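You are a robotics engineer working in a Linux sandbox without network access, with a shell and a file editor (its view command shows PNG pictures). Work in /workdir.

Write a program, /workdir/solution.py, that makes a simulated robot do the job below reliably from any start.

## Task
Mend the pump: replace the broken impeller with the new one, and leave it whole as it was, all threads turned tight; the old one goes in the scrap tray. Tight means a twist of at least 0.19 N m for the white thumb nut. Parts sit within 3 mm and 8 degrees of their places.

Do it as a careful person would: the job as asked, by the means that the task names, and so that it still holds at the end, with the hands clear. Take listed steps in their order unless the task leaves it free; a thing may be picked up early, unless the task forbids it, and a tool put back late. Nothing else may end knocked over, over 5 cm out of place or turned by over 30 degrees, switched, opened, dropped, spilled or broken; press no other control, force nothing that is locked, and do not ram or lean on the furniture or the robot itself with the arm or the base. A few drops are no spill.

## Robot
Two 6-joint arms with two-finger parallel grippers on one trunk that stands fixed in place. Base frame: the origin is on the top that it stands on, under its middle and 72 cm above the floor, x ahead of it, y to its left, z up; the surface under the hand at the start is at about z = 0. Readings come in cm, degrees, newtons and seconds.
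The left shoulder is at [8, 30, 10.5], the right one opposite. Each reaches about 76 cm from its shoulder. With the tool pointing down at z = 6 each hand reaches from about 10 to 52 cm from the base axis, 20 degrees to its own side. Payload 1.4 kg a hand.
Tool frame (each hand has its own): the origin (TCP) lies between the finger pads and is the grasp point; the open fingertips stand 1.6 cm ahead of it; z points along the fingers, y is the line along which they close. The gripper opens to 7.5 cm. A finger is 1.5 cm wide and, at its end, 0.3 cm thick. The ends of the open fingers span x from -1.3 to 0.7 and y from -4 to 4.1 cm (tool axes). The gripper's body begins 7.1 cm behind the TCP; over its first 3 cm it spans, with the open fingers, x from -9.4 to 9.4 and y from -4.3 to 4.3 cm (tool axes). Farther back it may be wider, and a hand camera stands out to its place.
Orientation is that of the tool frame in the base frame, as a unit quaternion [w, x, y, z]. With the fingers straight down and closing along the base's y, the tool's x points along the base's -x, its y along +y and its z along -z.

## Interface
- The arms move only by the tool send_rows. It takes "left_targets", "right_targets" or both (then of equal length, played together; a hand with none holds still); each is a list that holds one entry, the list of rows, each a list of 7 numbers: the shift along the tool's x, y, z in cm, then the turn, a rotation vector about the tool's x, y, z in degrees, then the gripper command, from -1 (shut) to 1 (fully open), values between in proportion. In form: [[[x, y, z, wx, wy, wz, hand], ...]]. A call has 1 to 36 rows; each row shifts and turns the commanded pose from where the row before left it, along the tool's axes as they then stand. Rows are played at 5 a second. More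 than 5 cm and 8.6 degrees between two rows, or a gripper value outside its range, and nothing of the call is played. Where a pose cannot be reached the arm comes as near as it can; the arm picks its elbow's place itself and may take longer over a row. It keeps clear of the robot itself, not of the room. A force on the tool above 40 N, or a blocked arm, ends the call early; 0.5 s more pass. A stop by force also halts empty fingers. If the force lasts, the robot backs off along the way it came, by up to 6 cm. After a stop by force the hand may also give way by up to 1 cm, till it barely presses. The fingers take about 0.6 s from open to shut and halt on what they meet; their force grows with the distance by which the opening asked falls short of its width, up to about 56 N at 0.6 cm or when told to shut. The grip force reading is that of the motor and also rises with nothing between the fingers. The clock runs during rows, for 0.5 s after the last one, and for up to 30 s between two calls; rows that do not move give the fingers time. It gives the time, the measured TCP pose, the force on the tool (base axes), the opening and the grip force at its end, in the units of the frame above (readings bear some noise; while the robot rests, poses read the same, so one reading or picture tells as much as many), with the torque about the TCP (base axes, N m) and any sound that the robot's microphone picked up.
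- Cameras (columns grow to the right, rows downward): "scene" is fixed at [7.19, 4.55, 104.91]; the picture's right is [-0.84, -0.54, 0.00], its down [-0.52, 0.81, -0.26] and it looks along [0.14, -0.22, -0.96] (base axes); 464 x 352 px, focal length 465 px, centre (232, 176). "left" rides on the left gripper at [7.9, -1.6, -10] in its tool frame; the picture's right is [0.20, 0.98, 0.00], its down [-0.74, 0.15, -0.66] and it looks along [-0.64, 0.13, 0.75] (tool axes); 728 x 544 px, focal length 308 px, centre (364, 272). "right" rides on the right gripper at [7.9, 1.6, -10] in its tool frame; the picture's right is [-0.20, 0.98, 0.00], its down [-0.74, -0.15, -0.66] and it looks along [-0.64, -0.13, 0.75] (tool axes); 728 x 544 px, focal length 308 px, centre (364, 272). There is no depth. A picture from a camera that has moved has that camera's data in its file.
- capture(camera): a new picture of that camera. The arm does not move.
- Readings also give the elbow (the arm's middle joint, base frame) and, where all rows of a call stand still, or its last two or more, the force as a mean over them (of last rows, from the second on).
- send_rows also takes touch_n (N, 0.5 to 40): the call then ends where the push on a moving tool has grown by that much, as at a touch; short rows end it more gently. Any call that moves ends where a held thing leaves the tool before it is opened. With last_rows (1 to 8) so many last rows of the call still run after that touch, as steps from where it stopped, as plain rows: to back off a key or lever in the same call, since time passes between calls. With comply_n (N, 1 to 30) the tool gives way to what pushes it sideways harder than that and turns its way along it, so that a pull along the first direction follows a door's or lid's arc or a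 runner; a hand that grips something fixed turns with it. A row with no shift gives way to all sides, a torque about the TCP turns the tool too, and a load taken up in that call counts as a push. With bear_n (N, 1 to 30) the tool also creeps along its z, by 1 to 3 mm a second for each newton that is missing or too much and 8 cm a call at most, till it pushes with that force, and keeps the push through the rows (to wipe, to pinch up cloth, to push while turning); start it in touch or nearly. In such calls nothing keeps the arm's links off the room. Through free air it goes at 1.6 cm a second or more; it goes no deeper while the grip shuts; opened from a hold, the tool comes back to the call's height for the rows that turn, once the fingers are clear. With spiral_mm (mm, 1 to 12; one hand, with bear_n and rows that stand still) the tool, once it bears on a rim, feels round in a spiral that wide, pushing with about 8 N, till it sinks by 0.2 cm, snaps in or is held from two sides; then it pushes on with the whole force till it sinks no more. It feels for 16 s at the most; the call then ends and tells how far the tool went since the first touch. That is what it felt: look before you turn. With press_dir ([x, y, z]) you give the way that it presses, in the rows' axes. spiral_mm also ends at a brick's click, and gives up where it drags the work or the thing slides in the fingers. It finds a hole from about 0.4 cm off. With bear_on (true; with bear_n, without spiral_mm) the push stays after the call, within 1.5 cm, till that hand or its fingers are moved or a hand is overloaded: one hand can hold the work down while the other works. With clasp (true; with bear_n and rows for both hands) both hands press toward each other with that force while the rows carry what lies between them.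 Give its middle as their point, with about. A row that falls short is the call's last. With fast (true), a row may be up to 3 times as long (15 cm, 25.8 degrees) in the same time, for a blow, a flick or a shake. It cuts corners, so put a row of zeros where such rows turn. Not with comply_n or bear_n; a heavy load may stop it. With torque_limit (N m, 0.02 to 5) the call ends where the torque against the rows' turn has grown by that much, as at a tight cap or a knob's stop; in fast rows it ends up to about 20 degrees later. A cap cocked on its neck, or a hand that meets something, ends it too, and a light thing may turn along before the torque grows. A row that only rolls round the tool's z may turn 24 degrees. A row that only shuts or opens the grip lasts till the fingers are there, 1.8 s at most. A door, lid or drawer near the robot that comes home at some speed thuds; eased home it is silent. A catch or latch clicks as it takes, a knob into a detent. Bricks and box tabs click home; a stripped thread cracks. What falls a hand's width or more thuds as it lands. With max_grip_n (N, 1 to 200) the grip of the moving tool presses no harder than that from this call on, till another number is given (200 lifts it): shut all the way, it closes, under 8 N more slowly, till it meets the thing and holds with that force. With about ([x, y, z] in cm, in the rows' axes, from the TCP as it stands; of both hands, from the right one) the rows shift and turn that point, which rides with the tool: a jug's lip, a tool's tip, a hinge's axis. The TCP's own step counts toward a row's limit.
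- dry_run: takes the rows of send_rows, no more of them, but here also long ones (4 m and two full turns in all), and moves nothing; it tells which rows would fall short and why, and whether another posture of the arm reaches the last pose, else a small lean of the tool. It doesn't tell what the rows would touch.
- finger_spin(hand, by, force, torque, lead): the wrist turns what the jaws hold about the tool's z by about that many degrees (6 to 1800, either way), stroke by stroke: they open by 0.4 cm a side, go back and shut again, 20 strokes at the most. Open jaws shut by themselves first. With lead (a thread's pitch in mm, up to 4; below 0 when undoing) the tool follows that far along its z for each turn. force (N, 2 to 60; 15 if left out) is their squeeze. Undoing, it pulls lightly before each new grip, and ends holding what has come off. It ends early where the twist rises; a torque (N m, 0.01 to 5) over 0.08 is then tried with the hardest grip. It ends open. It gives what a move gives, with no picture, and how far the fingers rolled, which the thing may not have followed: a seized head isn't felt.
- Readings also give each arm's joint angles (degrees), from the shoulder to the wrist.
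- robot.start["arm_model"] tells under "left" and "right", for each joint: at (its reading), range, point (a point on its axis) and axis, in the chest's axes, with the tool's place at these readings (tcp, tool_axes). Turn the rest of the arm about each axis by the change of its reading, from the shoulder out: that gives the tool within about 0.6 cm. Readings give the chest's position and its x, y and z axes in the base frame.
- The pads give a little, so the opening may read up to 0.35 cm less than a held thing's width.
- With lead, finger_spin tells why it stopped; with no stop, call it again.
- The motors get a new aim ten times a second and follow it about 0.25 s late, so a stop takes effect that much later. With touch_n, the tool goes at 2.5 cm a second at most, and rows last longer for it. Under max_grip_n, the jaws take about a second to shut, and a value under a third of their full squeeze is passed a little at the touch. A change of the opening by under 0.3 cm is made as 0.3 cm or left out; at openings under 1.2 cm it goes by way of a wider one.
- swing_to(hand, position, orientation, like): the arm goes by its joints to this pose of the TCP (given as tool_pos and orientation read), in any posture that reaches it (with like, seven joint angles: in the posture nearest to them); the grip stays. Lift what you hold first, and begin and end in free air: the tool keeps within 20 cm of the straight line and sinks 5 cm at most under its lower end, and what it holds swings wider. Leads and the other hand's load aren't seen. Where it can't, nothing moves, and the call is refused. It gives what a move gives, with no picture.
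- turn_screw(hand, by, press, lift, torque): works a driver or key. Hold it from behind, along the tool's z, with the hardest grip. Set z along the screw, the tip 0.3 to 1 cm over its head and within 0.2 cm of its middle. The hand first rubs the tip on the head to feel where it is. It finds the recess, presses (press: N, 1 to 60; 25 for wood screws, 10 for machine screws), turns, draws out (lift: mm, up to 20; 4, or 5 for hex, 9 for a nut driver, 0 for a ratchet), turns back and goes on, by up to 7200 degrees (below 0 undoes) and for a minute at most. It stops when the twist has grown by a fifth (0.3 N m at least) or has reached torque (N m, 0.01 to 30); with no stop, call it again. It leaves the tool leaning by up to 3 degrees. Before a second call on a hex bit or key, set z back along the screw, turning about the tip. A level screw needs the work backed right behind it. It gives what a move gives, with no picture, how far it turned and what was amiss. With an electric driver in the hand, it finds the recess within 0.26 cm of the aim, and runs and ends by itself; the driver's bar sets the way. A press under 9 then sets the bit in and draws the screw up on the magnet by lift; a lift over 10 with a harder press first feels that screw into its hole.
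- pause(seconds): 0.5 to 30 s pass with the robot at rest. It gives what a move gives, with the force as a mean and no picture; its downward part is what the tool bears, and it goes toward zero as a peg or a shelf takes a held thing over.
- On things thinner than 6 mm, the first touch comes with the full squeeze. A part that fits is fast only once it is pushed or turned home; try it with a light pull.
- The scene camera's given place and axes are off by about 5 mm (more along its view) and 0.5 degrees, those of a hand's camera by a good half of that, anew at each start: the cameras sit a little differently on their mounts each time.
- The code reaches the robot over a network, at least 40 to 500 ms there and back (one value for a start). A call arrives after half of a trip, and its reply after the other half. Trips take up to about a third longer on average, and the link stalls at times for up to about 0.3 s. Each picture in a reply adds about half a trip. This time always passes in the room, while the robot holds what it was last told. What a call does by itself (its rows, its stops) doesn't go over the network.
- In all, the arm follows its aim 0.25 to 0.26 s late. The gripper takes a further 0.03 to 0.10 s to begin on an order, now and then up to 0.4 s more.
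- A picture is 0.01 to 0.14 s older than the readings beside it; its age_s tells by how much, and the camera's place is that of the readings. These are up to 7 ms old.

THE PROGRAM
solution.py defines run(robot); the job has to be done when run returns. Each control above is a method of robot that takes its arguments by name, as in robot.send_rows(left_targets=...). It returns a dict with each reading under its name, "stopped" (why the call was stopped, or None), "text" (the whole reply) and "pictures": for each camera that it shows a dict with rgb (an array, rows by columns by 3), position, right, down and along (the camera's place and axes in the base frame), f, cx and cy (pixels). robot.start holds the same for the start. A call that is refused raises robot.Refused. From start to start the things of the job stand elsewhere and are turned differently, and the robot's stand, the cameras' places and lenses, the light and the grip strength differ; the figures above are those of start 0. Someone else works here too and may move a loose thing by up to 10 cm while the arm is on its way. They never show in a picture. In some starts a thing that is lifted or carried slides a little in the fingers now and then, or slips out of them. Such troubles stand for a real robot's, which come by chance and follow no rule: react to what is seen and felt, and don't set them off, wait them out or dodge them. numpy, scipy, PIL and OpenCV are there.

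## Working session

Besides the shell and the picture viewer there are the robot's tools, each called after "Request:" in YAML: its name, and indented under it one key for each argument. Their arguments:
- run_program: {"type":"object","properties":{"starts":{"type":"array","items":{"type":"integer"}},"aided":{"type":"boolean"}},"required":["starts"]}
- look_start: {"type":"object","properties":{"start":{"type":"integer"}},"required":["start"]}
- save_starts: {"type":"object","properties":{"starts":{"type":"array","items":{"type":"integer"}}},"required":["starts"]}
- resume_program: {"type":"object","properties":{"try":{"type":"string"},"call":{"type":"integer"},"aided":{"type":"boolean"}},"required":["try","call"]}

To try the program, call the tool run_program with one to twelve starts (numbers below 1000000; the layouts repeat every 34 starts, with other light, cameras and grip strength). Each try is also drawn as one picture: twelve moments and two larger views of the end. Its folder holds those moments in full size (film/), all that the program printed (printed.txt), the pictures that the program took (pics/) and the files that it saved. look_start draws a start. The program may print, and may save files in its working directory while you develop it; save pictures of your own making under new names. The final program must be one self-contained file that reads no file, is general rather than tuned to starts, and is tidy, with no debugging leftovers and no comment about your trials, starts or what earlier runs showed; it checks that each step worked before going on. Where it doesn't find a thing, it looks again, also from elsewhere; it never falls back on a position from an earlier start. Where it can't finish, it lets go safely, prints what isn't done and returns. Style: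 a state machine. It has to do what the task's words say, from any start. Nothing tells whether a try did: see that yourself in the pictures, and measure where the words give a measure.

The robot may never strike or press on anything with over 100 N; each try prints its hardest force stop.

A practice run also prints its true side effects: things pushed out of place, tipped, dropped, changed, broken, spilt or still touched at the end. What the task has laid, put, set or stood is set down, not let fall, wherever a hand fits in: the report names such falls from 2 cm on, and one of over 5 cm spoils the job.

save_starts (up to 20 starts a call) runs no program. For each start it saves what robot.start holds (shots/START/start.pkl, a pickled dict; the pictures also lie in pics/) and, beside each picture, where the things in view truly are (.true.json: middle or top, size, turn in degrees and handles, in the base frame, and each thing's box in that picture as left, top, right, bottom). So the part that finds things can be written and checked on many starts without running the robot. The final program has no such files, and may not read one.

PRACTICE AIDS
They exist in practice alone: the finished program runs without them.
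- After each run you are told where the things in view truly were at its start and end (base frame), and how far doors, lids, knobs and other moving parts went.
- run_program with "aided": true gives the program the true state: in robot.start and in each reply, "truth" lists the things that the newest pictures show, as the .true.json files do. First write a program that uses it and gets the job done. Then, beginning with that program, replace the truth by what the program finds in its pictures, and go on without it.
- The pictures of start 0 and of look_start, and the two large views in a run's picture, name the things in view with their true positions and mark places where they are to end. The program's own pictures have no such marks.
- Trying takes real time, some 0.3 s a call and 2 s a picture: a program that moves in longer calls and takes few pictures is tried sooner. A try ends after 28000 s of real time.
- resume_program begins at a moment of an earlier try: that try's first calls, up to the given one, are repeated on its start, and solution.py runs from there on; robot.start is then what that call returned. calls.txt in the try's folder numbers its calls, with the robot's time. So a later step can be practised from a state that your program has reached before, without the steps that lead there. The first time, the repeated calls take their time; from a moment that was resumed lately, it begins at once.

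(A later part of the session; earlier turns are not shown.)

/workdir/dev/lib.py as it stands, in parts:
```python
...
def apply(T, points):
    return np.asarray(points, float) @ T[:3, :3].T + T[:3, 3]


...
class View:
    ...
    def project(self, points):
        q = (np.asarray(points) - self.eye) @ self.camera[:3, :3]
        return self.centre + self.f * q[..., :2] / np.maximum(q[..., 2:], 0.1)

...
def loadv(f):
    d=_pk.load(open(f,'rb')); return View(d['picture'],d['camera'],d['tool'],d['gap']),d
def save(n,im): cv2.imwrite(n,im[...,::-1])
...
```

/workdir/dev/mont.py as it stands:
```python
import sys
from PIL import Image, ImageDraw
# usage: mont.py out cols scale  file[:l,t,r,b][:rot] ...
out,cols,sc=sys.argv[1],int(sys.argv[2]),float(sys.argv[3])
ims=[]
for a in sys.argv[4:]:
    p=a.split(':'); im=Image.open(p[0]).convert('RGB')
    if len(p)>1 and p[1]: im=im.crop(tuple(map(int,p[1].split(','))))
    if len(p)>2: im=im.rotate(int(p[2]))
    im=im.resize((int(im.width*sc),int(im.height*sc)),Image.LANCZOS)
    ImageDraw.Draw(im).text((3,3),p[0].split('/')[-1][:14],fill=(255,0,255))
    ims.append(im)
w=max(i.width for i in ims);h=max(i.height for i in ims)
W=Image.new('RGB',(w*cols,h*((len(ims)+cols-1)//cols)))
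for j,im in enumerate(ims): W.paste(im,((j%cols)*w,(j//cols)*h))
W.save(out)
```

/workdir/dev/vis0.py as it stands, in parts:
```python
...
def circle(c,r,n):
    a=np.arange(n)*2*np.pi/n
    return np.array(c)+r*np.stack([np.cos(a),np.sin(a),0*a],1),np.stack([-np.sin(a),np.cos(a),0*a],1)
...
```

Request:
run_program:
  starts: [3,8,5]
  aided: true

```text
start 3: the program ran to its end; ended at 403 s after 138 calls; force stops 0; side effects: none; picture: runs/013_start3/film.png
truly, at the start (base frame, cm): drain pump body middle [26.7, -6.6, 5.2], turned -101.0 degrees; new impeller middle [23.9, 23.7, 1.9], turned -91.0 degrees; grey pump cover middle [27.8, -6.8, 10.0], turned -101.0 degrees; orange shaft cap middle [26.7, -6.6, 10.3], turned -101.0 degrees; white thumb nut middle [32.0, -7.6, 9.2], turned -101.0 degrees; white thumb nut middle [24.9, -1.5, 9.2], turned -101.0 degrees; white thumb nut middle [23.2, -10.7, 9.2], turned -101.0 degrees; scrap tray top [22.9, -29.5, 0.4], turned -77.0 degrees; blue spares tray middle [23.9, 23.7, 0.6], turned -91.0 degrees; scrap tray middle [22.9, -29.5, 1.3], turned -77.0 degrees; pump leaflet middle [58.4, -3.6, 13.3], turned -92.0 degrees
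truly, at the end (base frame, cm): drain pump body middle [26.9, -6.6, 5.2], turned -101.0 degrees; new impeller middle [23.9, 23.7, 1.9], turned -91.0 degrees; grey pump cover middle [40.9, -24.0, 2.1], turned -138.0 degrees; orange shaft cap middle [26.9, -6.6, 10.3], turned -101.0 degrees; white thumb nut middle [13.9, -1.2, 0.8], turned -174.0 degrees; white thumb nut middle [12.9, -8.7, 0.8], turned -163.0 degrees; white thumb nut middle [41.3, -9.4, 0.8], turned -149.0 degrees; broken impeller middle [26.9, -6.5, 8.0], turned -101.0 degrees; scrap tray top [22.9, -29.5, 0.4], turned -77.0 degrees; blue spares tray middle [23.9, 23.7, 0.6], turned -91.0 degrees; pump leaflet middle [58.4, -3.6, 13.3], turned -92.0 degrees; scrap tray middle [22.9, -29.5, 1.3], turned -77.0 degrees
10.3]y-101t0 cap[26.9,-6.6,10.3]y-101t0
  #110 see load 0.62 n=121 (26.27 -6.77 8.20 | -1.0 0.7 -100.8) | body[26.9,-6.6,5.2]y-101t0 cover[28.0,-6.8,10.3]y-101t0 cap[26.9,-6.6,10.3]y-101t0
  #111 t=355.3 lift (26.24 -6.80 10.57 | 0.2 -0.1 49.5) lag=[-0.06  0.05  0.12] F=[-0.9 -0.3 -2.3] Tz=-0.05 gap=3.38   | body[26.9,-6.6,5.2]y-101t0 cover[28.1,-6.8,11.4]y-101t0 cap[26.9,-6.6,10.3]y-101t0
  #112 see load 0.60 n=121 (26.32 -6.77 9.30 | -1.0 0.7 -100.3) | body[26.9,-6.6,5.2]y-101t0 cover[28.1,-6.8,11.4]y-101t0 cap[26.9,-6.6,10.3]y-101t0 bro[26.9,-6.5,8.0]y-101t0
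  #113 t=357.8 lift (26.35 -6.76 13.05 | 0.4 -0.3 49.4) lag=[-0.17  0.   -0.06] F=[-1.8 -1.1 -2.1] Tz=-0.01 gap=3.38   | body[26.9,-6.6,5.2]y-101t0 cover[28.1,-6.7,13.9]y-101t1 cap[26.9,-6.6,10.3]y-101t0 bro[26.9,-6.5,8.0]y-101t0
  #114 see load 0.64 n=121 (26.40 -6.72 11.72 | -0.9 0.6 -100.3) | body[26.9,-6.6,5.2]y-101t0 cover[28.1,-6.7,13.9]y-101t1 cap[26.9,-6.6,10.3]y-101t0 bro[26.9,-6.5,8.0]y-101t0
  #116 see load 0.61 n=120 (39.29 -23.39 1.23 | -0.6 1.1 -137.7) | cover[41.0,-23.9,3.5]y-138t0
  #116 t=362.8 above (39.17 -23.43 2.55 | 0.4 0.0 12.2) lag=[-0.2  -0.05 -0.04] F=[-1.9  0.1 -0.1] Tz=0.04 gap=3.38   | cover[41.0,-23.9,3.5]y-138t0
  #117 t=366.4 touch (39.08 -23.46 1.18 | 0.2 0.1 12.2) lag=[0. 0. 0.] F=[-4.1 -0.8  0.4] Tz=0.01 gap=3.38 stopped in row 12 (right hand): the force on the tool changed by as mu  | cover[40.9,-24.0,2.1]y-138t0
  #120 see laid 0.73 n=137 (39.19 -23.44 -0.08 | -0.0 0.6 -137.7) | cover[40.9,-24.0,2.1]y-138t0
  #122 pic cover
  #124 pic cover
  #126 pic cover
== state cap at call 126
  #128 see pump 0.97 n=60 (26.12 -6.67 0.03 | -0.0 -0.0 -100.8) | body[26.9,-6.6,5.2]y-101t0 cap[26.9,-6.6,10.3]y-101t0 bro[26.9,-6.5,8.0]y-101t0
  #130 see pump 0.73 n=48 (26.20 -6.68 0.01 | -0.0 0.2 -100.8) | body[26.9,-6.6,5.2]y-101t0 cap[26.9,-6.6,10.3]y-101t0 bro[26.9,-6.5,8.0]y-101t0
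  #132 see pump 0.87 n=61 (26.16 -6.71 -0.00 | 0.3 0.2 -100.9) | body[26.9,-6.6,5.2]y-101t0 cap[26.9,-6.6,10.3]y-101t0 bro[26.9,-6.5,8.0]y-101t0
  #134 see pump 0.69 n=67 (26.23 -6.63 -0.01 | 0.2 -0.1 -100.9) | body[26.9,-6.6,5.2]y-101t0 cap[26.9,-6.6,10.3]y-101t0 bro[26.9,-6.5,8.0]y-101t0
  #136 see pump 0.89 n=64 (26.17 -6.64 0.01 | -0.1 0.1 -100.7) | body[26.9,-6.6,5.2]y-101t0 cap[26.9,-6.6,10.3]y-101t0 bro[26.9,-6.5,8.0]y-101t0
  #138 see pump 0.80 n=50 (26.15 -6.65 0.02 | -0.1 0.2 -100.9) | body[26.9,-6.6,5.2]y-101t0 cap[26.9,-6.6,10.3]y-101t0 bro[26.9,-6.5,8.0]y-101t0
== state cap2 at call 138

start 8: the program ran to its end; ended at 729 s after 311 calls; force stops 0; side effects: none; picture: runs/013_start8/film.png
truly, at the start (base frame, cm): drain pump body middle [24.1, 19.6, 5.2], turned -26.0 degrees; new impeller middle [25.7, 44.4, 1.9], turned -100.0 degrees; grey pump cover middle [24.6, 20.6, 10.0], turned -26.0 degrees; white thumb nut middle [26.5, 24.4, 9.2], turned -26.0 degrees; white thumb nut middle [18.7, 19.2, 9.2], turned -26.0 degrees; white thumb nut middle [27.2, 15.1, 9.2], turned -26.0 degrees; scrap tray top [23.9, -9.6, 0.4], turned -118.0 degrees; pump leaflet middle [59.7, 16.6, 13.3], turned -86.0 degrees; blue spares tray middle [25.7, 44.4, 0.6], turned -100.0 degrees; scrap tray middle [23.9, -9.6, 1.3], turned -118.0 degrees
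truly, at the end (base frame, cm): drain pump body middle [24.0, 20.3, 5.2], turned -26.0 degrees; new impeller middle [25.7, 44.4, 1.9], turned -100.0 degrees; grey pump cover middle [42.5, 15.6, 2.1], turned -109.0 degrees; orange shaft cap middle [24.0, 20.3, 10.3], turned -26.0 degrees; white thumb nut middle [25.2, 5.5, 0.8], turned -50.0 degrees; white thumb nut middle [18.0, 7.1, 0.8], turned -76.0 degrees; white thumb nut middle [34.3, 6.7, 0.8], turned -41.0 degrees; broken impeller middle [24.0, 20.3, 8.0], turned -27.0 degrees; scrap tray top [23.9, -9.6, 0.4], turned -118.0 degrees; scrap tray middle [23.9, -9.6, 1.3], turned -118.0 degrees; blue spares tray middle [25.7, 44.4, 0.6], turned -100.0 degrees; pump leaflet middle [59.7, 16.6, 13.3], turned -86.0 degrees
cap[24.0,20.3,10.3]y-26t0
  #282 t=680.0 lift (22.90 20.16 9.60 | 0.0 -0.1 9.7) lag=[-0.04  0.06  0.12] F=[ 0.3  0.6 -2.5] Tz=-0.03 gap=3.38   | body[24.0,20.3,5.2]y-26t0 cover[24.4,21.4,10.5]y-26t0 cap[24.0,20.3,10.3]y-26t0
  #283 see load 0.63 n=119 (22.85 20.12 8.45 | -0.3 -0.1 -27.5) | body[24.0,20.3,5.2]y-26t0 cover[24.5,21.4,10.5]y-26t0
  #284 t=681.9 lift (22.93 20.13 10.67 | 0.0 -0.2 9.7) lag=[-0.07  0.09  0.04] F=[-0.5  0.4 -2.1] Tz=0.03 gap=3.38   | body[24.0,20.3,5.2]y-26t0 cover[24.5,21.4,11.5]y-26t0
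  #285 see load 0.61 n=120 (22.94 20.13 9.54 | -0.2 -0.5 -27.5) | body[24.0,20.3,5.2]y-26t0 cover[24.5,21.4,11.5]y-26t0 bro[24.0,20.3,8.0]y-27t0
  #286 t=684.5 lift (22.96 20.14 12.95 | 0.0 -0.3 9.7) lag=[-0.09  0.08  0.05] F=[-0.2  1.5 -3. ] Tz=0.03 gap=3.38   | body[24.0,20.3,5.2]y-26t0 cover[24.4,21.4,13.8]y-26t0 bro[24.0,20.3,8.0]y-27t0
  #287 see load 0.61 n=119 (22.95 20.11 11.79 | -0.2 -0.4 -27.5) | body[24.0,20.3,5.2]y-26t0 cover[24.4,21.4,13.8]y-26t0 bro[24.0,20.3,8.0]y-27t0
  #289 see load 0.64 n=119 (40.18 15.74 1.35 | 0.6 0.6 -109.4) | cover[42.4,15.6,3.9]y-108t1
  #289 t=689.3 above (40.28 15.80 2.55 | 0.8 0.2 -72.2) lag=[ 0.17 -0.25 -0.09] F=[ 0.1 -0.6  0.3] Tz=0.0 gap=3.38   | cover[42.4,15.6,3.9]y-108t1
  #290 t=693.3 touch (40.31 15.76 0.81 | 0.6 0.1 -72.3) lag=[0. 0. 0.] F=[-0.7  0.4  1.1] Tz=-0.01 gap=3.38 stopped in row 16 (left hand): the force on the tool changed by as muc  | cover[42.5,15.6,2.1]y-108t0
  #293 see laid 0.80 n=137 (40.32 15.63 -0.33 | -0.4 -0.1 -109.4) | cover[42.5,15.6,2.1]y-109t0
  #295 pic cover
  #297 pic cover
  #299 pic cover
== state cap at call 299
  #301 see pump 0.80 n=60 (22.82 19.93 0.02 | -0.4 0.8 -26.9) | body[24.0,20.3,5.2]y-26t0 cap[24.0,20.3,10.3]y-26t0 bro[24.0,20.3,8.0]y-27t0
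  #303 see pump 0.84 n=56 (22.88 19.90 0.04 | -0.1 0.2 -27.0) | body[24.0,20.3,5.2]y-26t0 cap[24.0,20.3,10.3]y-26t0 bro[24.0,20.3,8.0]y-27t0
  #305 see pump 0.79 n=66 (22.95 20.02 0.11 | -0.0 0.1 -27.0) | body[24.0,20.3,5.2]y-26t0 cap[24.0,20.3,10.3]y-26t0 bro[24.0,20.3,8.0]y-27t0
  #307 see pump 0.97 n=58 (22.95 20.03 0.13 | 0.5 0.2 -27.0) | body[24.0,20.3,5.2]y-26t0 cap[24.0,20.3,10.3]y-26t0 bro[24.0,20.3,8.0]y-27t0
  #309 see pump 0.91 n=46 (22.98 20.13 0.16 | 0.3 0.2 -26.8) | body[24.0,20.3,5.2]y-26t0 cap[24.0,20.3,10.3]y-26t0 bro[24.0,20.3,8.0]y-27t0
  #311 see pump 0.69 n=52 (23.01 20.06 0.02 | -0.0 -0.0 -26.8) | body[24.0,20.3,5.2]y-26t0 cap[24.0,20.3,10.3]y-26t0 bro[24.0,20.3,8.0]y-27t0
== state cap2 at call 311

start 5: the program ran to its end; ended at 461 s after 145 calls; force stops 0; side effects: none; picture: runs/013_start5/film.png
truly, at the start (base frame, cm): drain pump body middle [17.7, -4.7, 5.2], turned -85.0 degrees; new impeller middle [25.6, 22.2, 1.9], turned -113.0 degrees; grey pump cover middle [18.8, -4.6, 10.0], turned -85.0 degrees; orange shaft cap middle [17.7, -4.7, 10.3], turned -85.0 degrees; white thumb nut middle [23.1, -4.2, 9.2], turned -85.0 degrees; white thumb nut middle [14.6, -0.3, 9.2], turned -85.0 degrees; white thumb nut middle [15.5, -9.6, 9.2], turned -85.0 degrees; scrap tray top [24.4, -29.5, 0.4], turned -96.0 degrees; blue spares tray middle [25.6, 22.2, 0.6], turned -113.0 degrees; scrap tray middle [24.4, -29.5, 1.3], turned -96.0 degrees; pump leaflet middle [56.8, -3.5, 13.3], turned -97.0 degrees
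truly, at the end (base frame, cm): drain pump body middle [17.4, -4.6, 5.2], turned -86.0 degrees; new impeller middle [25.6, 22.2, 1.9], turned -113.0 degrees; grey pump cover middle [35.4, -2.0, 2.1], turned -57.0 degrees; orange shaft cap middle [17.4, -4.6, 10.3], turned -86.0 degrees; white thumb nut middle [31.6, -12.9, 0.8], turned -166.0 degrees; white thumb nut middle [15.0, 11.0, 0.8], turned 158.0 degrees; white thumb nut middle [36.2, -19.0, 0.8], turned 153.0 degrees; broken impeller middle [17.4, -4.6, 8.0], turned -86.0 degrees; blue spares tray middle [25.6, 22.2, 0.6], turned -113.0 degrees; scrap tray middle [24.4, -29.5, 1.3], turned -96.0 degrees; pump leaflet middle [56.8, -3.5, 13.3], turned -97.0 degrees
.08 gap=3.39   | body[17.4,-4.6,5.2]y-86t0 cover[18.6,-4.5,10.4]y-86t0 cap[17.4,-4.6,10.3]y-86t0
  #117 see load 0.59 n=121 (19.08 -4.67 8.27 | -0.9 0.3 -85.2) | body[17.4,-4.6,5.2]y-86t0 cover[18.6,-4.5,10.4]y-86t0 cap[17.4,-4.6,10.3]y-86t0
  #118 t=403.3 lift (19.14 -4.67 10.56 | -0.0 0.1 63.3) lag=[-0.01 -0.03  0.12] F=[-0.2 -0.9 -2.3] Tz=0.04 gap=3.39   | body[17.4,-4.6,5.2]y-86t0 cover[18.6,-4.4,11.4]y-86t0 cap[17.4,-4.6,10.3]y-86t0
  #119 see load 0.63 n=121 (19.11 -4.57 9.29 | -0.7 0.2 -85.2) | body[17.4,-4.6,5.2]y-86t0 cover[18.6,-4.4,11.4]y-86t0 cap[17.4,-4.6,10.3]y-86t0 bro[17.4,-4.6,8.0]y-86t0
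  #120 t=406.5 lift (19.22 -4.63 13.00 | 0.0 0.0 63.3) lag=[-0.07 -0.07 -0.02] F=[-2.4 -2.4 -2.4] Tz=-0.02 gap=3.39   | body[17.4,-4.6,5.2]y-86t0 cover[18.6,-4.4,13.9]y-86t0 cap[17.4,-4.6,10.3]y-86t0 bro[17.4,-4.6,8.0]y-86t0
  #121 see load 0.67 n=121 (19.17 -4.61 11.71 | -0.7 0.1 -85.2) | body[17.4,-4.6,5.2]y-86t0 cover[18.6,-4.4,13.9]y-86t0 cap[17.4,-4.6,10.3]y-86t0 bro[17.4,-4.6,8.0]y-86t0
  #123 see load 0.74 n=121 (35.80 -2.53 1.39 | -0.9 -0.0 -56.3) | cover[35.3,-1.9,3.7]y-57t0
  #123 t=411.6 above (35.87 -2.61 2.66 | -0.5 0.1 92.1) lag=[ 0.15  0.1  -0.16] F=[-1.3  1.6  0.8] Tz=-0.04 gap=3.39   | cover[35.3,-1.9,3.7]y-57t0
  #124 t=415.9 touch (35.89 -2.61 1.13 | -0.5 0.1 92.2) lag=[0. 0. 0.] F=[-2.7 -2.3 -0.4] Tz=0.0 gap=3.39 stopped in row 14 (right hand): the force on the tool changed by as mu  | cover[35.4,-2.0,2.1]y-57t0
  #127 see laid 0.83 n=137 (35.84 -2.59 -0.04 | 0.0 -0.1 -56.2) | cover[35.4,-2.0,2.1]y-57t0
  #129 pic cover
  #131 pic cover
  #133 pic cover
== state cap at call 133
  #135 see pump 0.98 n=55 (19.12 -4.95 0.03 | -0.0 -0.1 -85.2) | body[17.4,-4.6,5.2]y-86t0 cap[17.4,-4.6,10.3]y-86t0 bro[17.4,-4.6,8.0]y-86t0
  #137 see pump 0.78 n=46 (19.17 -4.83 -0.02 | -0.0 0.2 -85.4) | body[17.4,-4.6,5.2]y-86t0 cap[17.4,-4.6,10.3]y-86t0 bro[17.4,-4.6,8.0]y-86t0
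  #139 see pump 0.86 n=59 (19.03 -4.75 0.01 | 0.2 0.3 -85.3) | body[17.4,-4.6,5.2]y-86t0 cap[17.4,-4.6,10.3]y-86t0 bro[17.4,-4.6,8.0]y-86t0
  #141 see pump 0.69 n=64 (18.89 -4.72 -0.07 | -0.1 0.1 -85.2) | body[17.4,-4.6,5.2]y-86t0 cap[17.4,-4.6,10.3]y-86t0 bro[17.4,-4.6,8.0]y-86t0
  #143 see pump 0.88 n=58 (18.84 -4.78 -0.01 | -0.1 0.1 -85.1) | body[17.4,-4.6,5.2]y-86t0 cap[17.4,-4.6,10.3]y-86t0 bro[17.4,-4.6,8.0]y-86t0
  #145 see pump 0.86 n=49 (19.04 -4.70 0.03 | -0.2 0.1 -85.4) | body[17.4,-4.6,5.2]y-86t0 cap[17.4,-4.6,10.3]y-86t0 bro[17.4,-4.6,8.0]y-86t0
== state cap2 at call 145
```

```bash
cd /workdir; ls runs/013_start3/*.png | tail -22; python3 dev/mont.py /tmp/m.png 2 1 runs/013_start3/v128_pump.png runs/013_start3/v132_pump.png runs/013_start3/v136_pump.png runs/013_start3/v124_cover.png runs/013_start3/v112_load.png runs/013_start3/v114_load.png
```

```text
runs/013_start3/v076_pump.png
runs/013_start3/v080_pump.png
runs/013_start3/v086_pump.png
runs/013_start3/v094_load.png
runs/013_start3/v098_laid.png
runs/013_start3/v101_pump.png
runs/013_start3/v103_pump.png
runs/013_start3/v108_pump.png
runs/013_start3/v110_load.png
runs/013_start3/v112_load.png
runs/013_start3/v114_load.png
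runs/013_start3/v116_load.png
runs/013_start3/v120_laid.png
runs/013_start3/v122_cover.png
runs/013_start3/v124_cover.png
runs/013_start3/v126_cover.png
runs/013_start3/v128_pump.png
runs/013_start3/v130_pump.png
runs/013_start3/v132_pump.png
runs/013_start3/v134_pump.png
runs/013_start3/v136_pump.png
runs/013_start3/v138_pump.png
```

View /tmp/m.png

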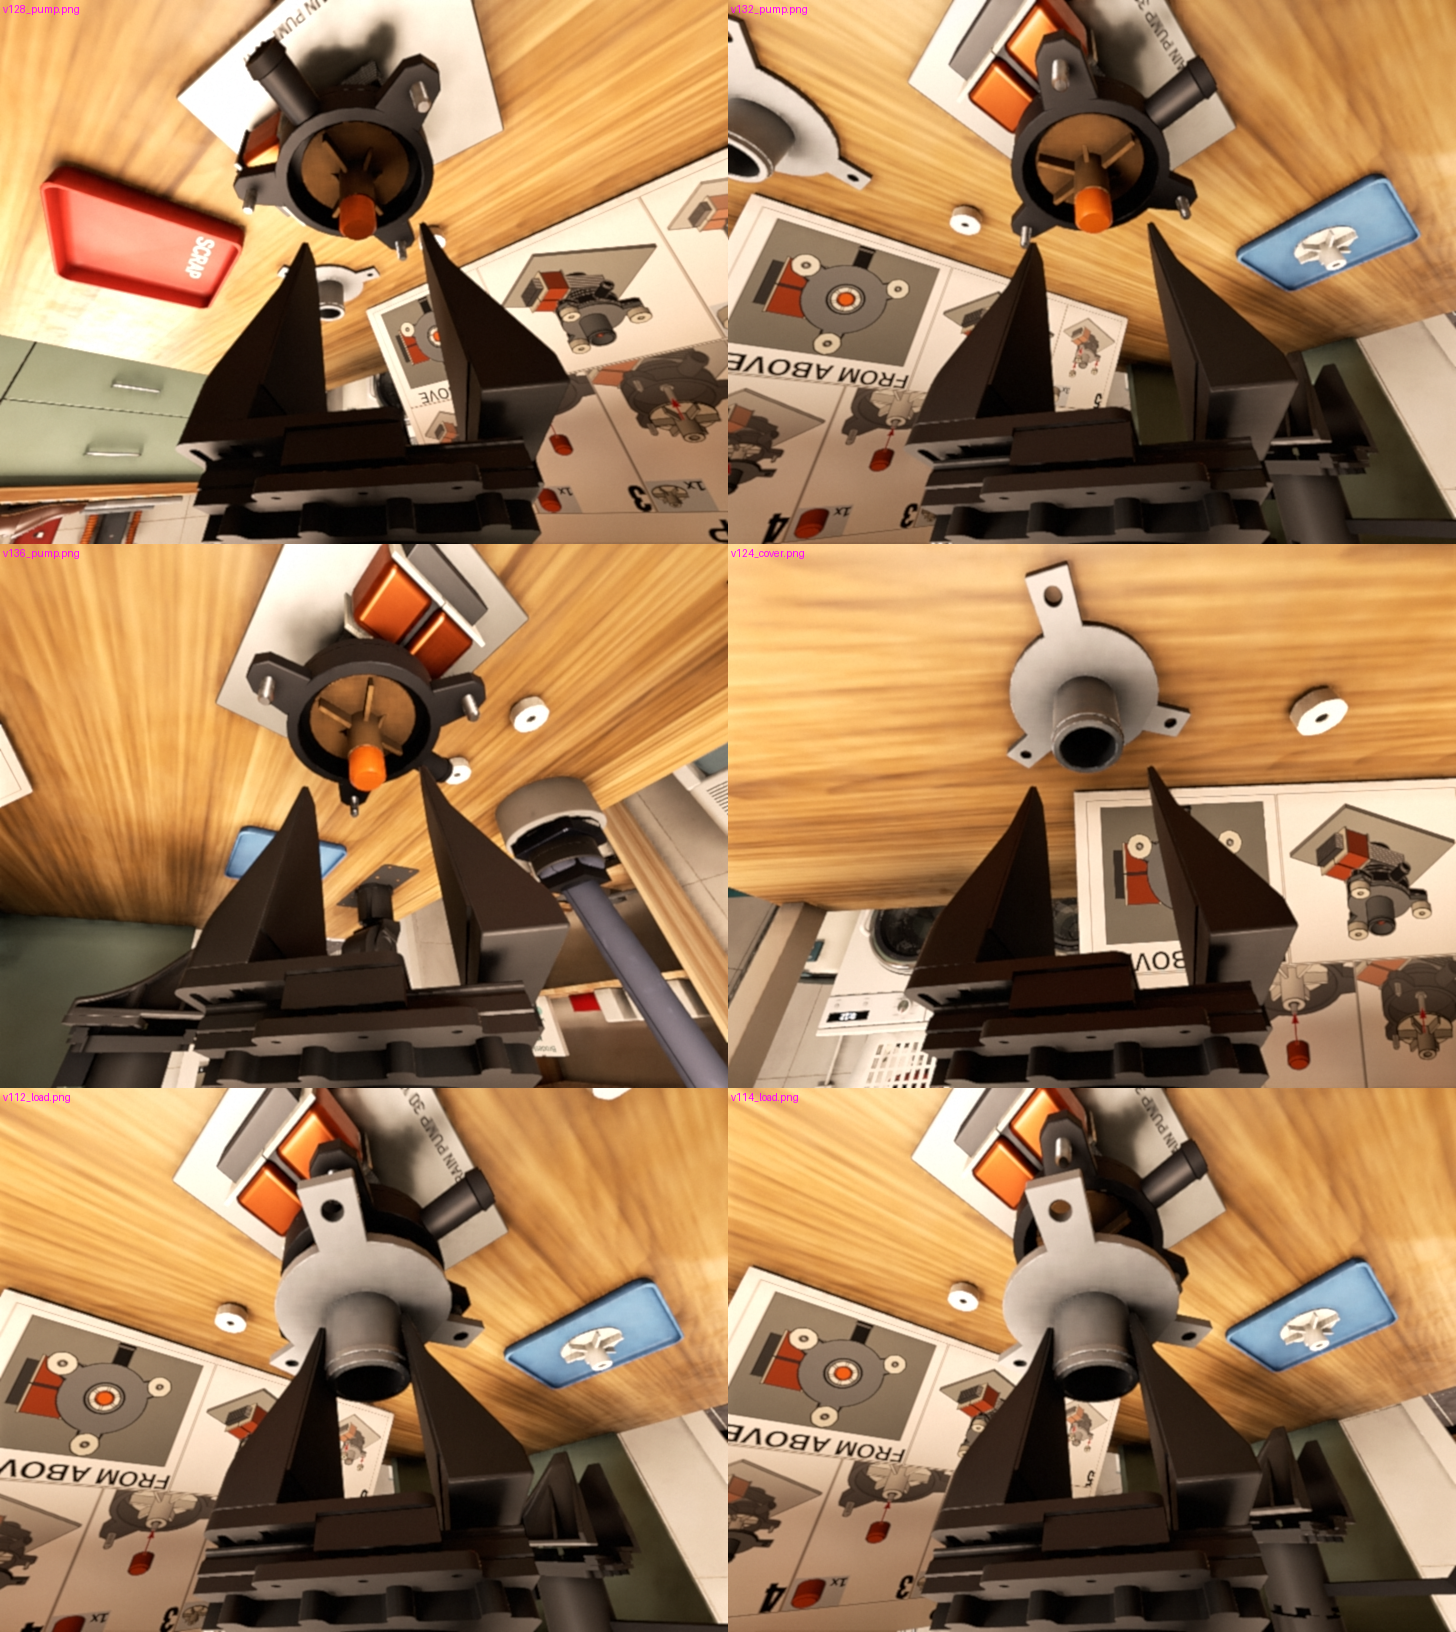

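```bash
cd /workdir; cut -c1-200 runs/013_start8/printed.txt | sed -n '1,14p'; grep -n "state\|touch\|laid\|see load\|above" runs/013_start8/printed.txt | cut -c1-230 | head -20;  grep -n "state\|touch\|laid\|see load\|above\|pull" runs/013_start3/printed.txt | cut -c1-230 | head -34; grep -c stroke runs/013_start*/printed.txt
```

```text
fingers 0.96 [ 0.43 -0.24  0.2 ]
  #4 see first 0.89 n=335 (24.79 18.28 0.27 | -1.8 -3.1 -25.0) | body[24.1,19.6,5.2]y-26t0 cover[24.6,20.6,10.0]y-26t0 cap[24.1,19.6,10.3]y-26t0
  #6 see first 0.82 n=334 (23.56 19.00 0.12 | -0.4 -0.8 -24.6) | body[24.1,19.6,5.2]y-26t0 cover[24.6,20.6,10.0]y-26t0 cap[24.1,19.6,10.3]y-26t0
  #8 see first 0.91 n=325 (23.30 19.62 -0.00 | 0.6 -0.7 -25.7) | body[24.1,19.6,5.2]y-26t0 cover[24.6,20.6,10.0]y-26t0 cap[24.1,19.6,10.3]y-26t0
== state nut0 at call 8
  #11 see pump 0.90 n=242 (23.13 19.61 -0.01 | 0.2 -0.4 -26.2) | body[24.1,19.6,5.2]y-26t0 cover[24.6,20.6,10.0]y-26t0 cap[24.1,19.6,10.3]y-26t0
  #13 t=24.1 stroke (25.31 24.34 8.79 | -0.5 0.4 72.2) lag=[ 0.13  0.12 -0.02] F=[-0.3  0.7  4.4] Tz=-0.09 gap=2.36   | nut[26.5,24.5,9.3]y23t0
  #14 t=27.8 stroke (25.33 24.39 8.73 | -0.2 0.3 72.5) lag=[0.11 0.07 0.06] F=[-0.8  2.  -0.4] Tz=-0.06 gap=2.39   | nut[26.4,24.5,9.3]y72t0
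  #15 t=31.3 stroke (25.32 24.36 8.74 | -0.4 0.4 72.5) lag=[0.13 0.09 0.06] F=[-1.6  1.   0.3] Tz=-0.04 gap=2.33   | nut[26.4,24.5,9.3]y119t0
  #16 see pump 0.82 n=237 (22.92 19.73 -0.04 | 0.8 -0.0 -26.1) | body[24.1,19.6,5.2]y-25t0 cover[24.6,20.6,10.0]y-25t0 cap[24.1,19.6,10.3]y-25t0
  #17 t=35.2 stroke (25.26 24.31 8.71 | -0.5 0.4 72.2) lag=[0.02 0.17 0.07] F=[0.7 0.8 0.1] Tz=-0.09 gap=2.39   | nut[26.4,24.5,9.3]y167t0
  #18 t=38.9 stroke (25.25 24.35 8.75 | -0.6 0.2 72.2) lag=[0.03 0.14 0.04] F=[ 0.6  0.1 -0.1] Tz=-0.08 gap=2.36   | nut[26.4,24.5,9.3]y-145t0
  #19 t=42.7 stroke (25.24 24.32 8.74 | -0.4 0.1 72.7) lag=[0.05 0.17 0.07] F=[ 0.2  1.8 -0.6] Tz=-0.11 gap=2.36   | nut[26.4,24.5,9.3]y-96t0
  #20 see pump 0.80 n=236 (22.88 19.77 -0.01 | 1.0 -0.1 -26.0) | body[24.1,19.6,5.2]y-25t0 cover[24.6,20.6,10.0]y-25t0 cap[24.1,19.6,10.3]y-25t0
5:== state nut0 at call 8
85:  #93 see load 0.58 n=38 (23.85 5.08 1.34 | 0.5 1.6 -4.4) | nut[25.2,5.5,2.2]y-50t1
86:  #93 t=225.5 above (23.80 5.10 1.66 | 0.1 0.5 -4.4) lag=[ 0.19 -0.03 -0.19] F=[0.2 0.8 1.4] Tz=-0.05 gap=2.33   | nut[25.2,5.5,2.2]y-50t1
87:  #94 t=229.0 touch (23.82 5.11 0.24 | -0.1 0.4 -4.3) lag=[0. 0. 0.] F=[ 1.3 -2.1  3.9] Tz=0.02 gap=2.33 stopped in row 13 (left hand): the force on the tool changed by as muc  | nut[25.2,5.5,0.8]y-50t1
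88:  #97 see laid 0.94 n=50 (24.00 5.00 -0.05 | 0.1 -0.1 -4.4) | nut[25.2,5.5,0.8]y-50t0
89:== state nut1 at call 97
222:  #235 see load 0.49 n=39 (16.57 6.50 1.20 | 0.3 0.1 -15.2) | nut[18.0,7.0,1.8]y-76t1
223:  #235 t=547.9 above (16.76 6.59 1.53 | 0.3 -0.8 -15.3) lag=[-0.25 -0.03 -0.06] F=[-0.6 -0.1  1. ] Tz=0.05 gap=2.36   | nut[18.0,7.0,1.8]y-76t1
224:  #236 t=550.8 touch (16.69 6.62 0.47 | 0.5 -0.6 -15.4) lag=[0. 0. 0.] F=[-1.5  2.8  1.2] Tz=0.01 gap=2.36 stopped in row 10 (left hand): the force on the tool changed by as muc  | nut[18.0,7.1,0.8]y-76t1
225:  #239 see laid 0.92 n=50 (16.64 6.56 0.17 | 0.0 -0.0 -15.4) | nut[18.0,7.1,0.8]y-76t0
226:== state nut2 at call 239
250:  #268 see load 0.62 n=39 (32.99 6.45 1.24 | -0.4 1.1 7.9) | nut[34.3,6.8,2.2]y-41t1
251:  #268 t=658.5 above (32.78 6.40 1.52 | -0.1 0.5 7.9) lag=[ 0.21  0.16 -0.05] F=[-1.   3.  -0.5] Tz=-0.04 gap=2.36   | nut[34.3,6.8,2.2]y-41t1
252:  #269 t=662.4 touch (32.82 6.33 0.02 | -0.3 0.4 7.8) lag=[0. 0. 0.] F=[-0.3  0.6  1.4] Tz=-0.01 gap=2.36 stopped in row 15 (left hand): the force on the tool changed by as muc  | nut[34.3,6.7,0.8]y-41t1
253:  #272 see laid 0.88 n=50 (33.19 6.40 -0.23 | 0.2 -0.3 7.8) | nut[34.3,6.7,0.8]y-41t0
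254:== state cover at call 272
260:  #283 see load 0.63 n=119 (22.85 20.12 8.45 | -0.3 -0.1 -27.5) | body[24.0,20.3,5.2]y-26t0 cover[24.5,21.4,10.5]y-26t0
262:  #285 see load 0.61 n=120 (22.94 20.13 9.54 | -0.2 -0.5 -27.5) | body[24.0,20.3,5.2]y-26t0 cover[24.5,21.4,11.5]y-26t0 bro[24.0,20.3,8.0]y-27t0
264:  #287 see load 0.61 n=119 (22.95 20.11 11.79 | -0.2 -0.4 -27.5) | body[24.0,20.3,5.2]y-26t0 cover[24.4,21.4,13.8]y-26t0 bro[24.0,20.3,8.0]y-27t0
265:  #289 see load 0.64 n=119 (40.18 15.74 1.35 | 0.6 0.6 -109.4) | cover[42.4,15.6,3.9]y-108t1
5:== state nut0 at call 8
17:  #23 t=81.6 pull (31.26 -7.80 9.29 | 0.1 0.7 140.8) lag=[ 0.11 -0.09  0.41] F=[ -6.7  -3.4 -15. ] Tz=-0.02 gap=2.36   | nut[32.1,-7.6,9.7]y39t0
19:  #25 t=90.4 pull (31.21 -7.71 9.41 | 0.2 0.6 140.4) lag=[ 0.16 -0.18  0.34] F=[ -4.2  -0.7 -11.3] Tz=-0.05 gap=2.36   | nut[32.1,-7.6,9.7]y-121t0
22:  #28 t=99.5 pull (31.26 -7.77 9.55 | 0.4 0.7 140.7) lag=[ 0.21 -0.15  0.32] F=[-4.2 -1.7 -9.2] Tz=-0.04 gap=2.36   | nut[32.1,-7.6,9.8]y77t0
24:  #30 t=108.2 pull (31.43 -7.94 9.94 | 0.4 0.5 140.6) lag=[ 0.03  0.01 -0.02] F=[-1.8 -1.3 -2.4] Tz=0.0 gap=2.32   | nut[32.3,-7.8,10.4]y-85t1
25:  #31 t=109.7 pull (31.46 -7.89 10.40 | 0.4 0.3 140.6) lag=[ 0.   -0.05 -0.03] F=[-1.3 -2.  -1.8] Tz=-0.04 gap=2.32   | nut[32.4,-7.8,10.9]y-85t1
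26:  #34 see load 0.70 n=37 (13.11 -1.33 1.21 | -0.8 1.7 51.1) | nut[13.9,-1.3,1.9]y-174t2
27:  #34 t=116.9 above (13.26 -1.14 1.53 | -0.2 0.7 51.0) lag=[ 0.22  0.13 -0.03] F=[0.3 0.9 1.9] Tz=0.06 gap=2.32   | nut[13.9,-1.3,1.9]y-174t2
28:  #35 t=120.0 touch (13.31 -1.12 0.45 | -0.2 0.7 51.0) lag=[0. 0. 0.] F=[1.  2.9 3.4] Tz=0.04 gap=2.32 stopped in row 11 (right hand): the force on the tool changed by as mu  | nut[14.0,-1.2,0.8]y-174t2
29:  #38 see laid 0.88 n=50 (13.17 -1.20 0.17 | 0.3 -0.2 51.0) | nut[13.9,-1.2,0.8]y-174t0
30:== state nut1 at call 38
42:  #53 t=188.7 pull (24.22 -1.66 9.48 | 0.4 0.0 155.8) lag=[ 0.14 -0.01  0.22] F=[ -3.9  -3.1 -10.8] Tz=-0.07 gap=2.36   | nut[25.0,-1.5,9.7]y45t0
44:  #55 t=197.4 pull (24.22 -1.66 9.51 | 0.2 0.3 155.9) lag=[ 0.14 -0.01  0.26] F=[-4.8 -3.5 -9.3] Tz=-0.03 gap=2.36   | nut[25.0,-1.5,9.7]y-118t0
47:  #58 t=206.5 pull (24.21 -1.57 9.57 | 0.5 0.7 155.6) lag=[ 0.24 -0.16  0.33] F=[ -4.1  -3.3 -11.7] Tz=-0.05 gap=2.32   | nut[25.1,-1.5,9.8]y80t0
49:  #60 t=215.3 pull (24.36 -1.66 10.03 | 0.6 -0.3 156.0) lag=[ 0.07 -0.1  -0.09] F=[-1.5 -3.6 -2.3] Tz=0.0 gap=2.36   | nut[25.3,-1.7,10.3]y-81t1
50:  #61 t=216.7 pull (24.37 -1.78 10.37 | 0.5 -0.1 155.7) lag=[0.06 0.04 0.03] F=[-2.7 -2.  -2.1] Tz=-0.05 gap=2.36   | nut[25.2,-1.7,10.6]y-81t1
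51:  #64 see load 0.77 n=39 (12.15 -8.88 1.44 | -0.3 -0.1 73.2) | nut[12.9,-8.6,2.0]y-163t1
52:  #64 t=223.5 above (12.27 -8.46 1.77 | 0.0 -0.2 73.1) lag=[-0.31 -0.05 -0.27] F=[-0.6 -0.3  1.3] Tz=-0.03 gap=2.36   | nut[12.9,-8.6,2.0]y-163t1
53:  #65 t=226.4 touch (12.16 -8.48 0.50 | -0.1 -0.2 73.4) lag=[0. 0. 0.] F=[-0.5 -4.   2.5] Tz=-0.04 gap=2.36 stopped in row 10 (right hand): the force on the tool changed by as mu  | nut[12.9,-8.7,0.8]y-163t1
54:  #68 see laid 0.96 n=50 (12.15 -8.83 0.20 | 0.3 -0.1 73.4) | nut[12.9,-8.7,0.8]y-163t0
55:== state nut2 at call 68
67:  #83 t=295.6 pull (22.62 -10.85 9.28 | 0.1 -0.4 148.2) lag=[-0.02  0.04  0.39] F=[-0.8  0.1 -9.9] Tz=-0.06 gap=2.32   | nut[23.3,-10.7,9.7]y44t0
69:  #85 t=304.4 pull (22.66 -10.79 9.36 | -0.1 -0.6 148.6) lag=[-0.06 -0.02  0.38] F=[ -0.8  -2.3 -13.9] Tz=-0.07 gap=2.39   | nut[23.4,-10.6,9.8]y-117t0
72:  #88 t=313.5 pull (22.65 -10.81 9.52 | -0.3 -0.7 148.2) lag=[-0.06  0.07  0.37] F=[ -1.   -2.1 -12.3] Tz=-0.04 gap=2.36   | nut[23.3,-10.6,9.8]y80t0
74:  #90 t=322.5 pull (22.66 -10.80 9.88 | 0.0 -0.7 148.7) lag=[-0.09  0.06  0.07] F=[-1.6 -1.8 -1.6] Tz=-0.06 gap=2.36   | nut[23.2,-10.6,10.1]y-80t0
75:  #91 t=323.9 pull (22.65 -10.86 10.29 | -0.1 -0.4 148.7) lag=[-0.06  0.12  0.12] F=[-0.6 -1.2 -1.8] Tz=-0.07 gap=2.36   | nut[23.2,-10.6,10.5]y-80t0
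76:  #94 see load 0.90 n=39 (40.52 -9.80 1.41 | 0.5 -0.1 79.8) | nut[41.4,-9.2,2.0]y-149t1
77:  #94 t=330.9 above (40.55 -9.71 1.69 | -0.1 -0.2 79.8) lag=[-0.09 -0.29 -0.18] F=[-2.6 -1.1 -1. ] Tz=-0.05 gap=2.36   | nut[41.4,-9.2,2.0]y-149t1
78:  #95 t=334.1 touch (40.35 -9.89 0.51 | -0.1 -0.2 79.8) lag=[0. 0. 0.] F=[-4.4 -2.7 -0.7] Tz=0.0 gap=2.36 stopped in row 11 (right hand): the force on the tool changed by as mu  | nut[41.3,-9.5,0.8]y-149t1
79:  #98 see laid 0.96 n=50 (40.38 -9.83 0.23 | 0.3 -0.0 79.8) | nut[41.3,-9.4,0.8]y-149t0
80:== state cover at call 98
86:  #110 see load 0.62 n=121 (26.27 -6.77 8.20 | -1.0 0.7 -100.8) | body[26.9,-6.6,5.2]y-101t0 cover[28.0,-6.8,10.3]y-101t0 cap[26.9,-6.6,10.3]y-101t0
88:  #112 see load 0.60 n=121 (26.32 -6.77 9.30 | -1.0 0.7 -100.3) | body[26.9,-6.6,5.2]y-101t0 cover[28.1,-6.8,11.4]y-101t0 cap[26.9,-6.6,10.3]y-101t0 bro[26.9,-6.5,8.0]y-101t0
90:  #114 see load 0.64 n=121 (26.40 -6.72 11.72 | -0.9 0.6 -100.3) | body[26.9,-6.6,5.2]y-101t0 cover[28.1,-6.7,13.9]y-101t1 cap[26.9,-6.6,10.3]y-101t0 bro[26.9,-6.5,8.0]y-101t0
runs/013_start3/printed.txt:33
runs/013_start5/printed.txt:38
runs/013_start8/printed.txt:137
```

```bash
cd /workdir; python3 dev/mont.py /tmp/m.png 3 2.2 runs/013_start3/v128_pump.png:210,20,480,290 runs/013_start3/v132_pump.png:240,10,510,280 runs/013_start3/v136_pump.png:230,40,500,310 runs/013_start3/v124_cover.png:240,0,510,270 runs/013_start3/v112_load.png:240,50,510,320 runs/013_start3/v094_load.png:230,130,500,400
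```

```text
(no output)
```

View /tmp/m.png

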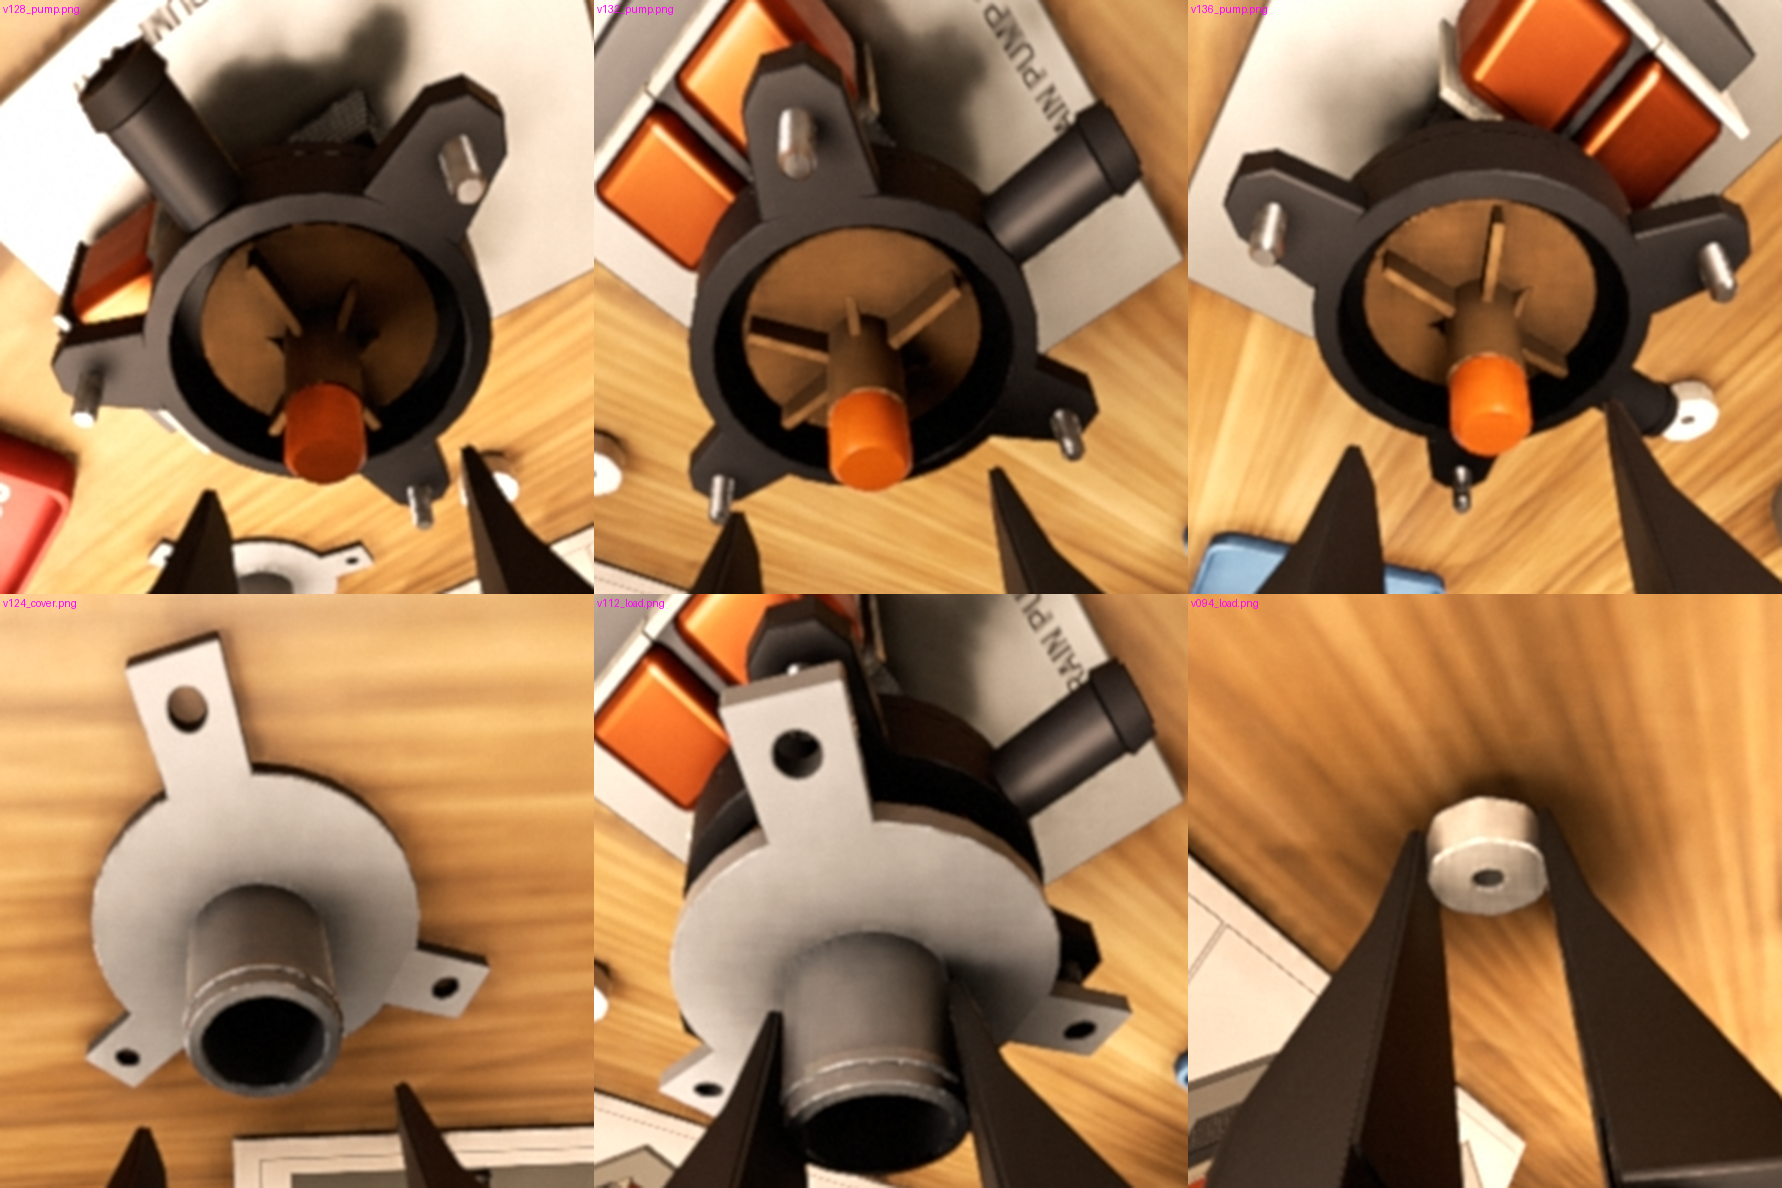

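```bash
cd /workdir; cat > dev/ortho.py <<'E'
import sys; sys.path.insert(0,'/workdir/dev')
from lib import *
def ortho(v,P,z,R=7.5,S=48):
    g=(np.arange(int(2*R*S))+.5)/S-R; X,Y=np.meshgrid(g,-g)
    px=v.project(apply(P,np.stack([X,Y,0*X+z],-1).reshape(-1,3))).reshape(*X.shape,2).astype(np.float32)
    im=cv2.remap(v.rgb,px,None,cv2.INTER_CUBIC); im=(255*(im/255.)**.7).astype(np.uint8)
    for k in range(-int(R),int(R)+1):
        for j in range(-int(R),int(R)+1): cv2.circle(im,(int((k+R)*S),int((R-j)*S)),1 if k or j else 3,(0,255,0),-1)
    return im
if __name__=='__main__':
    a=[]
    for f in ('v128_pump','v132_pump','v136_pump'):
        v,d=loadv(f'runs/013_start3/{f}.pkl'); a.append(ortho(v,d['P'],7.9,S=40))
    b=[]
    for f in ('v120_laid','v110_load'):
        v,d=loadv(f'runs/013_start3/{f}.pkl'); b.append(ortho(v,d['P'],.58,S=40))
    v,d=loadv(f'runs/013_start3/v132_pump.pkl'); b.append(ortho(v,d['P'],6.8,R=3.75,S=80))
    save('/tmp/m.png',np.vstack([np.hstack(a),np.hstack(b)]))
E
python3 dev/ortho.py
```

```text
(no output)
```

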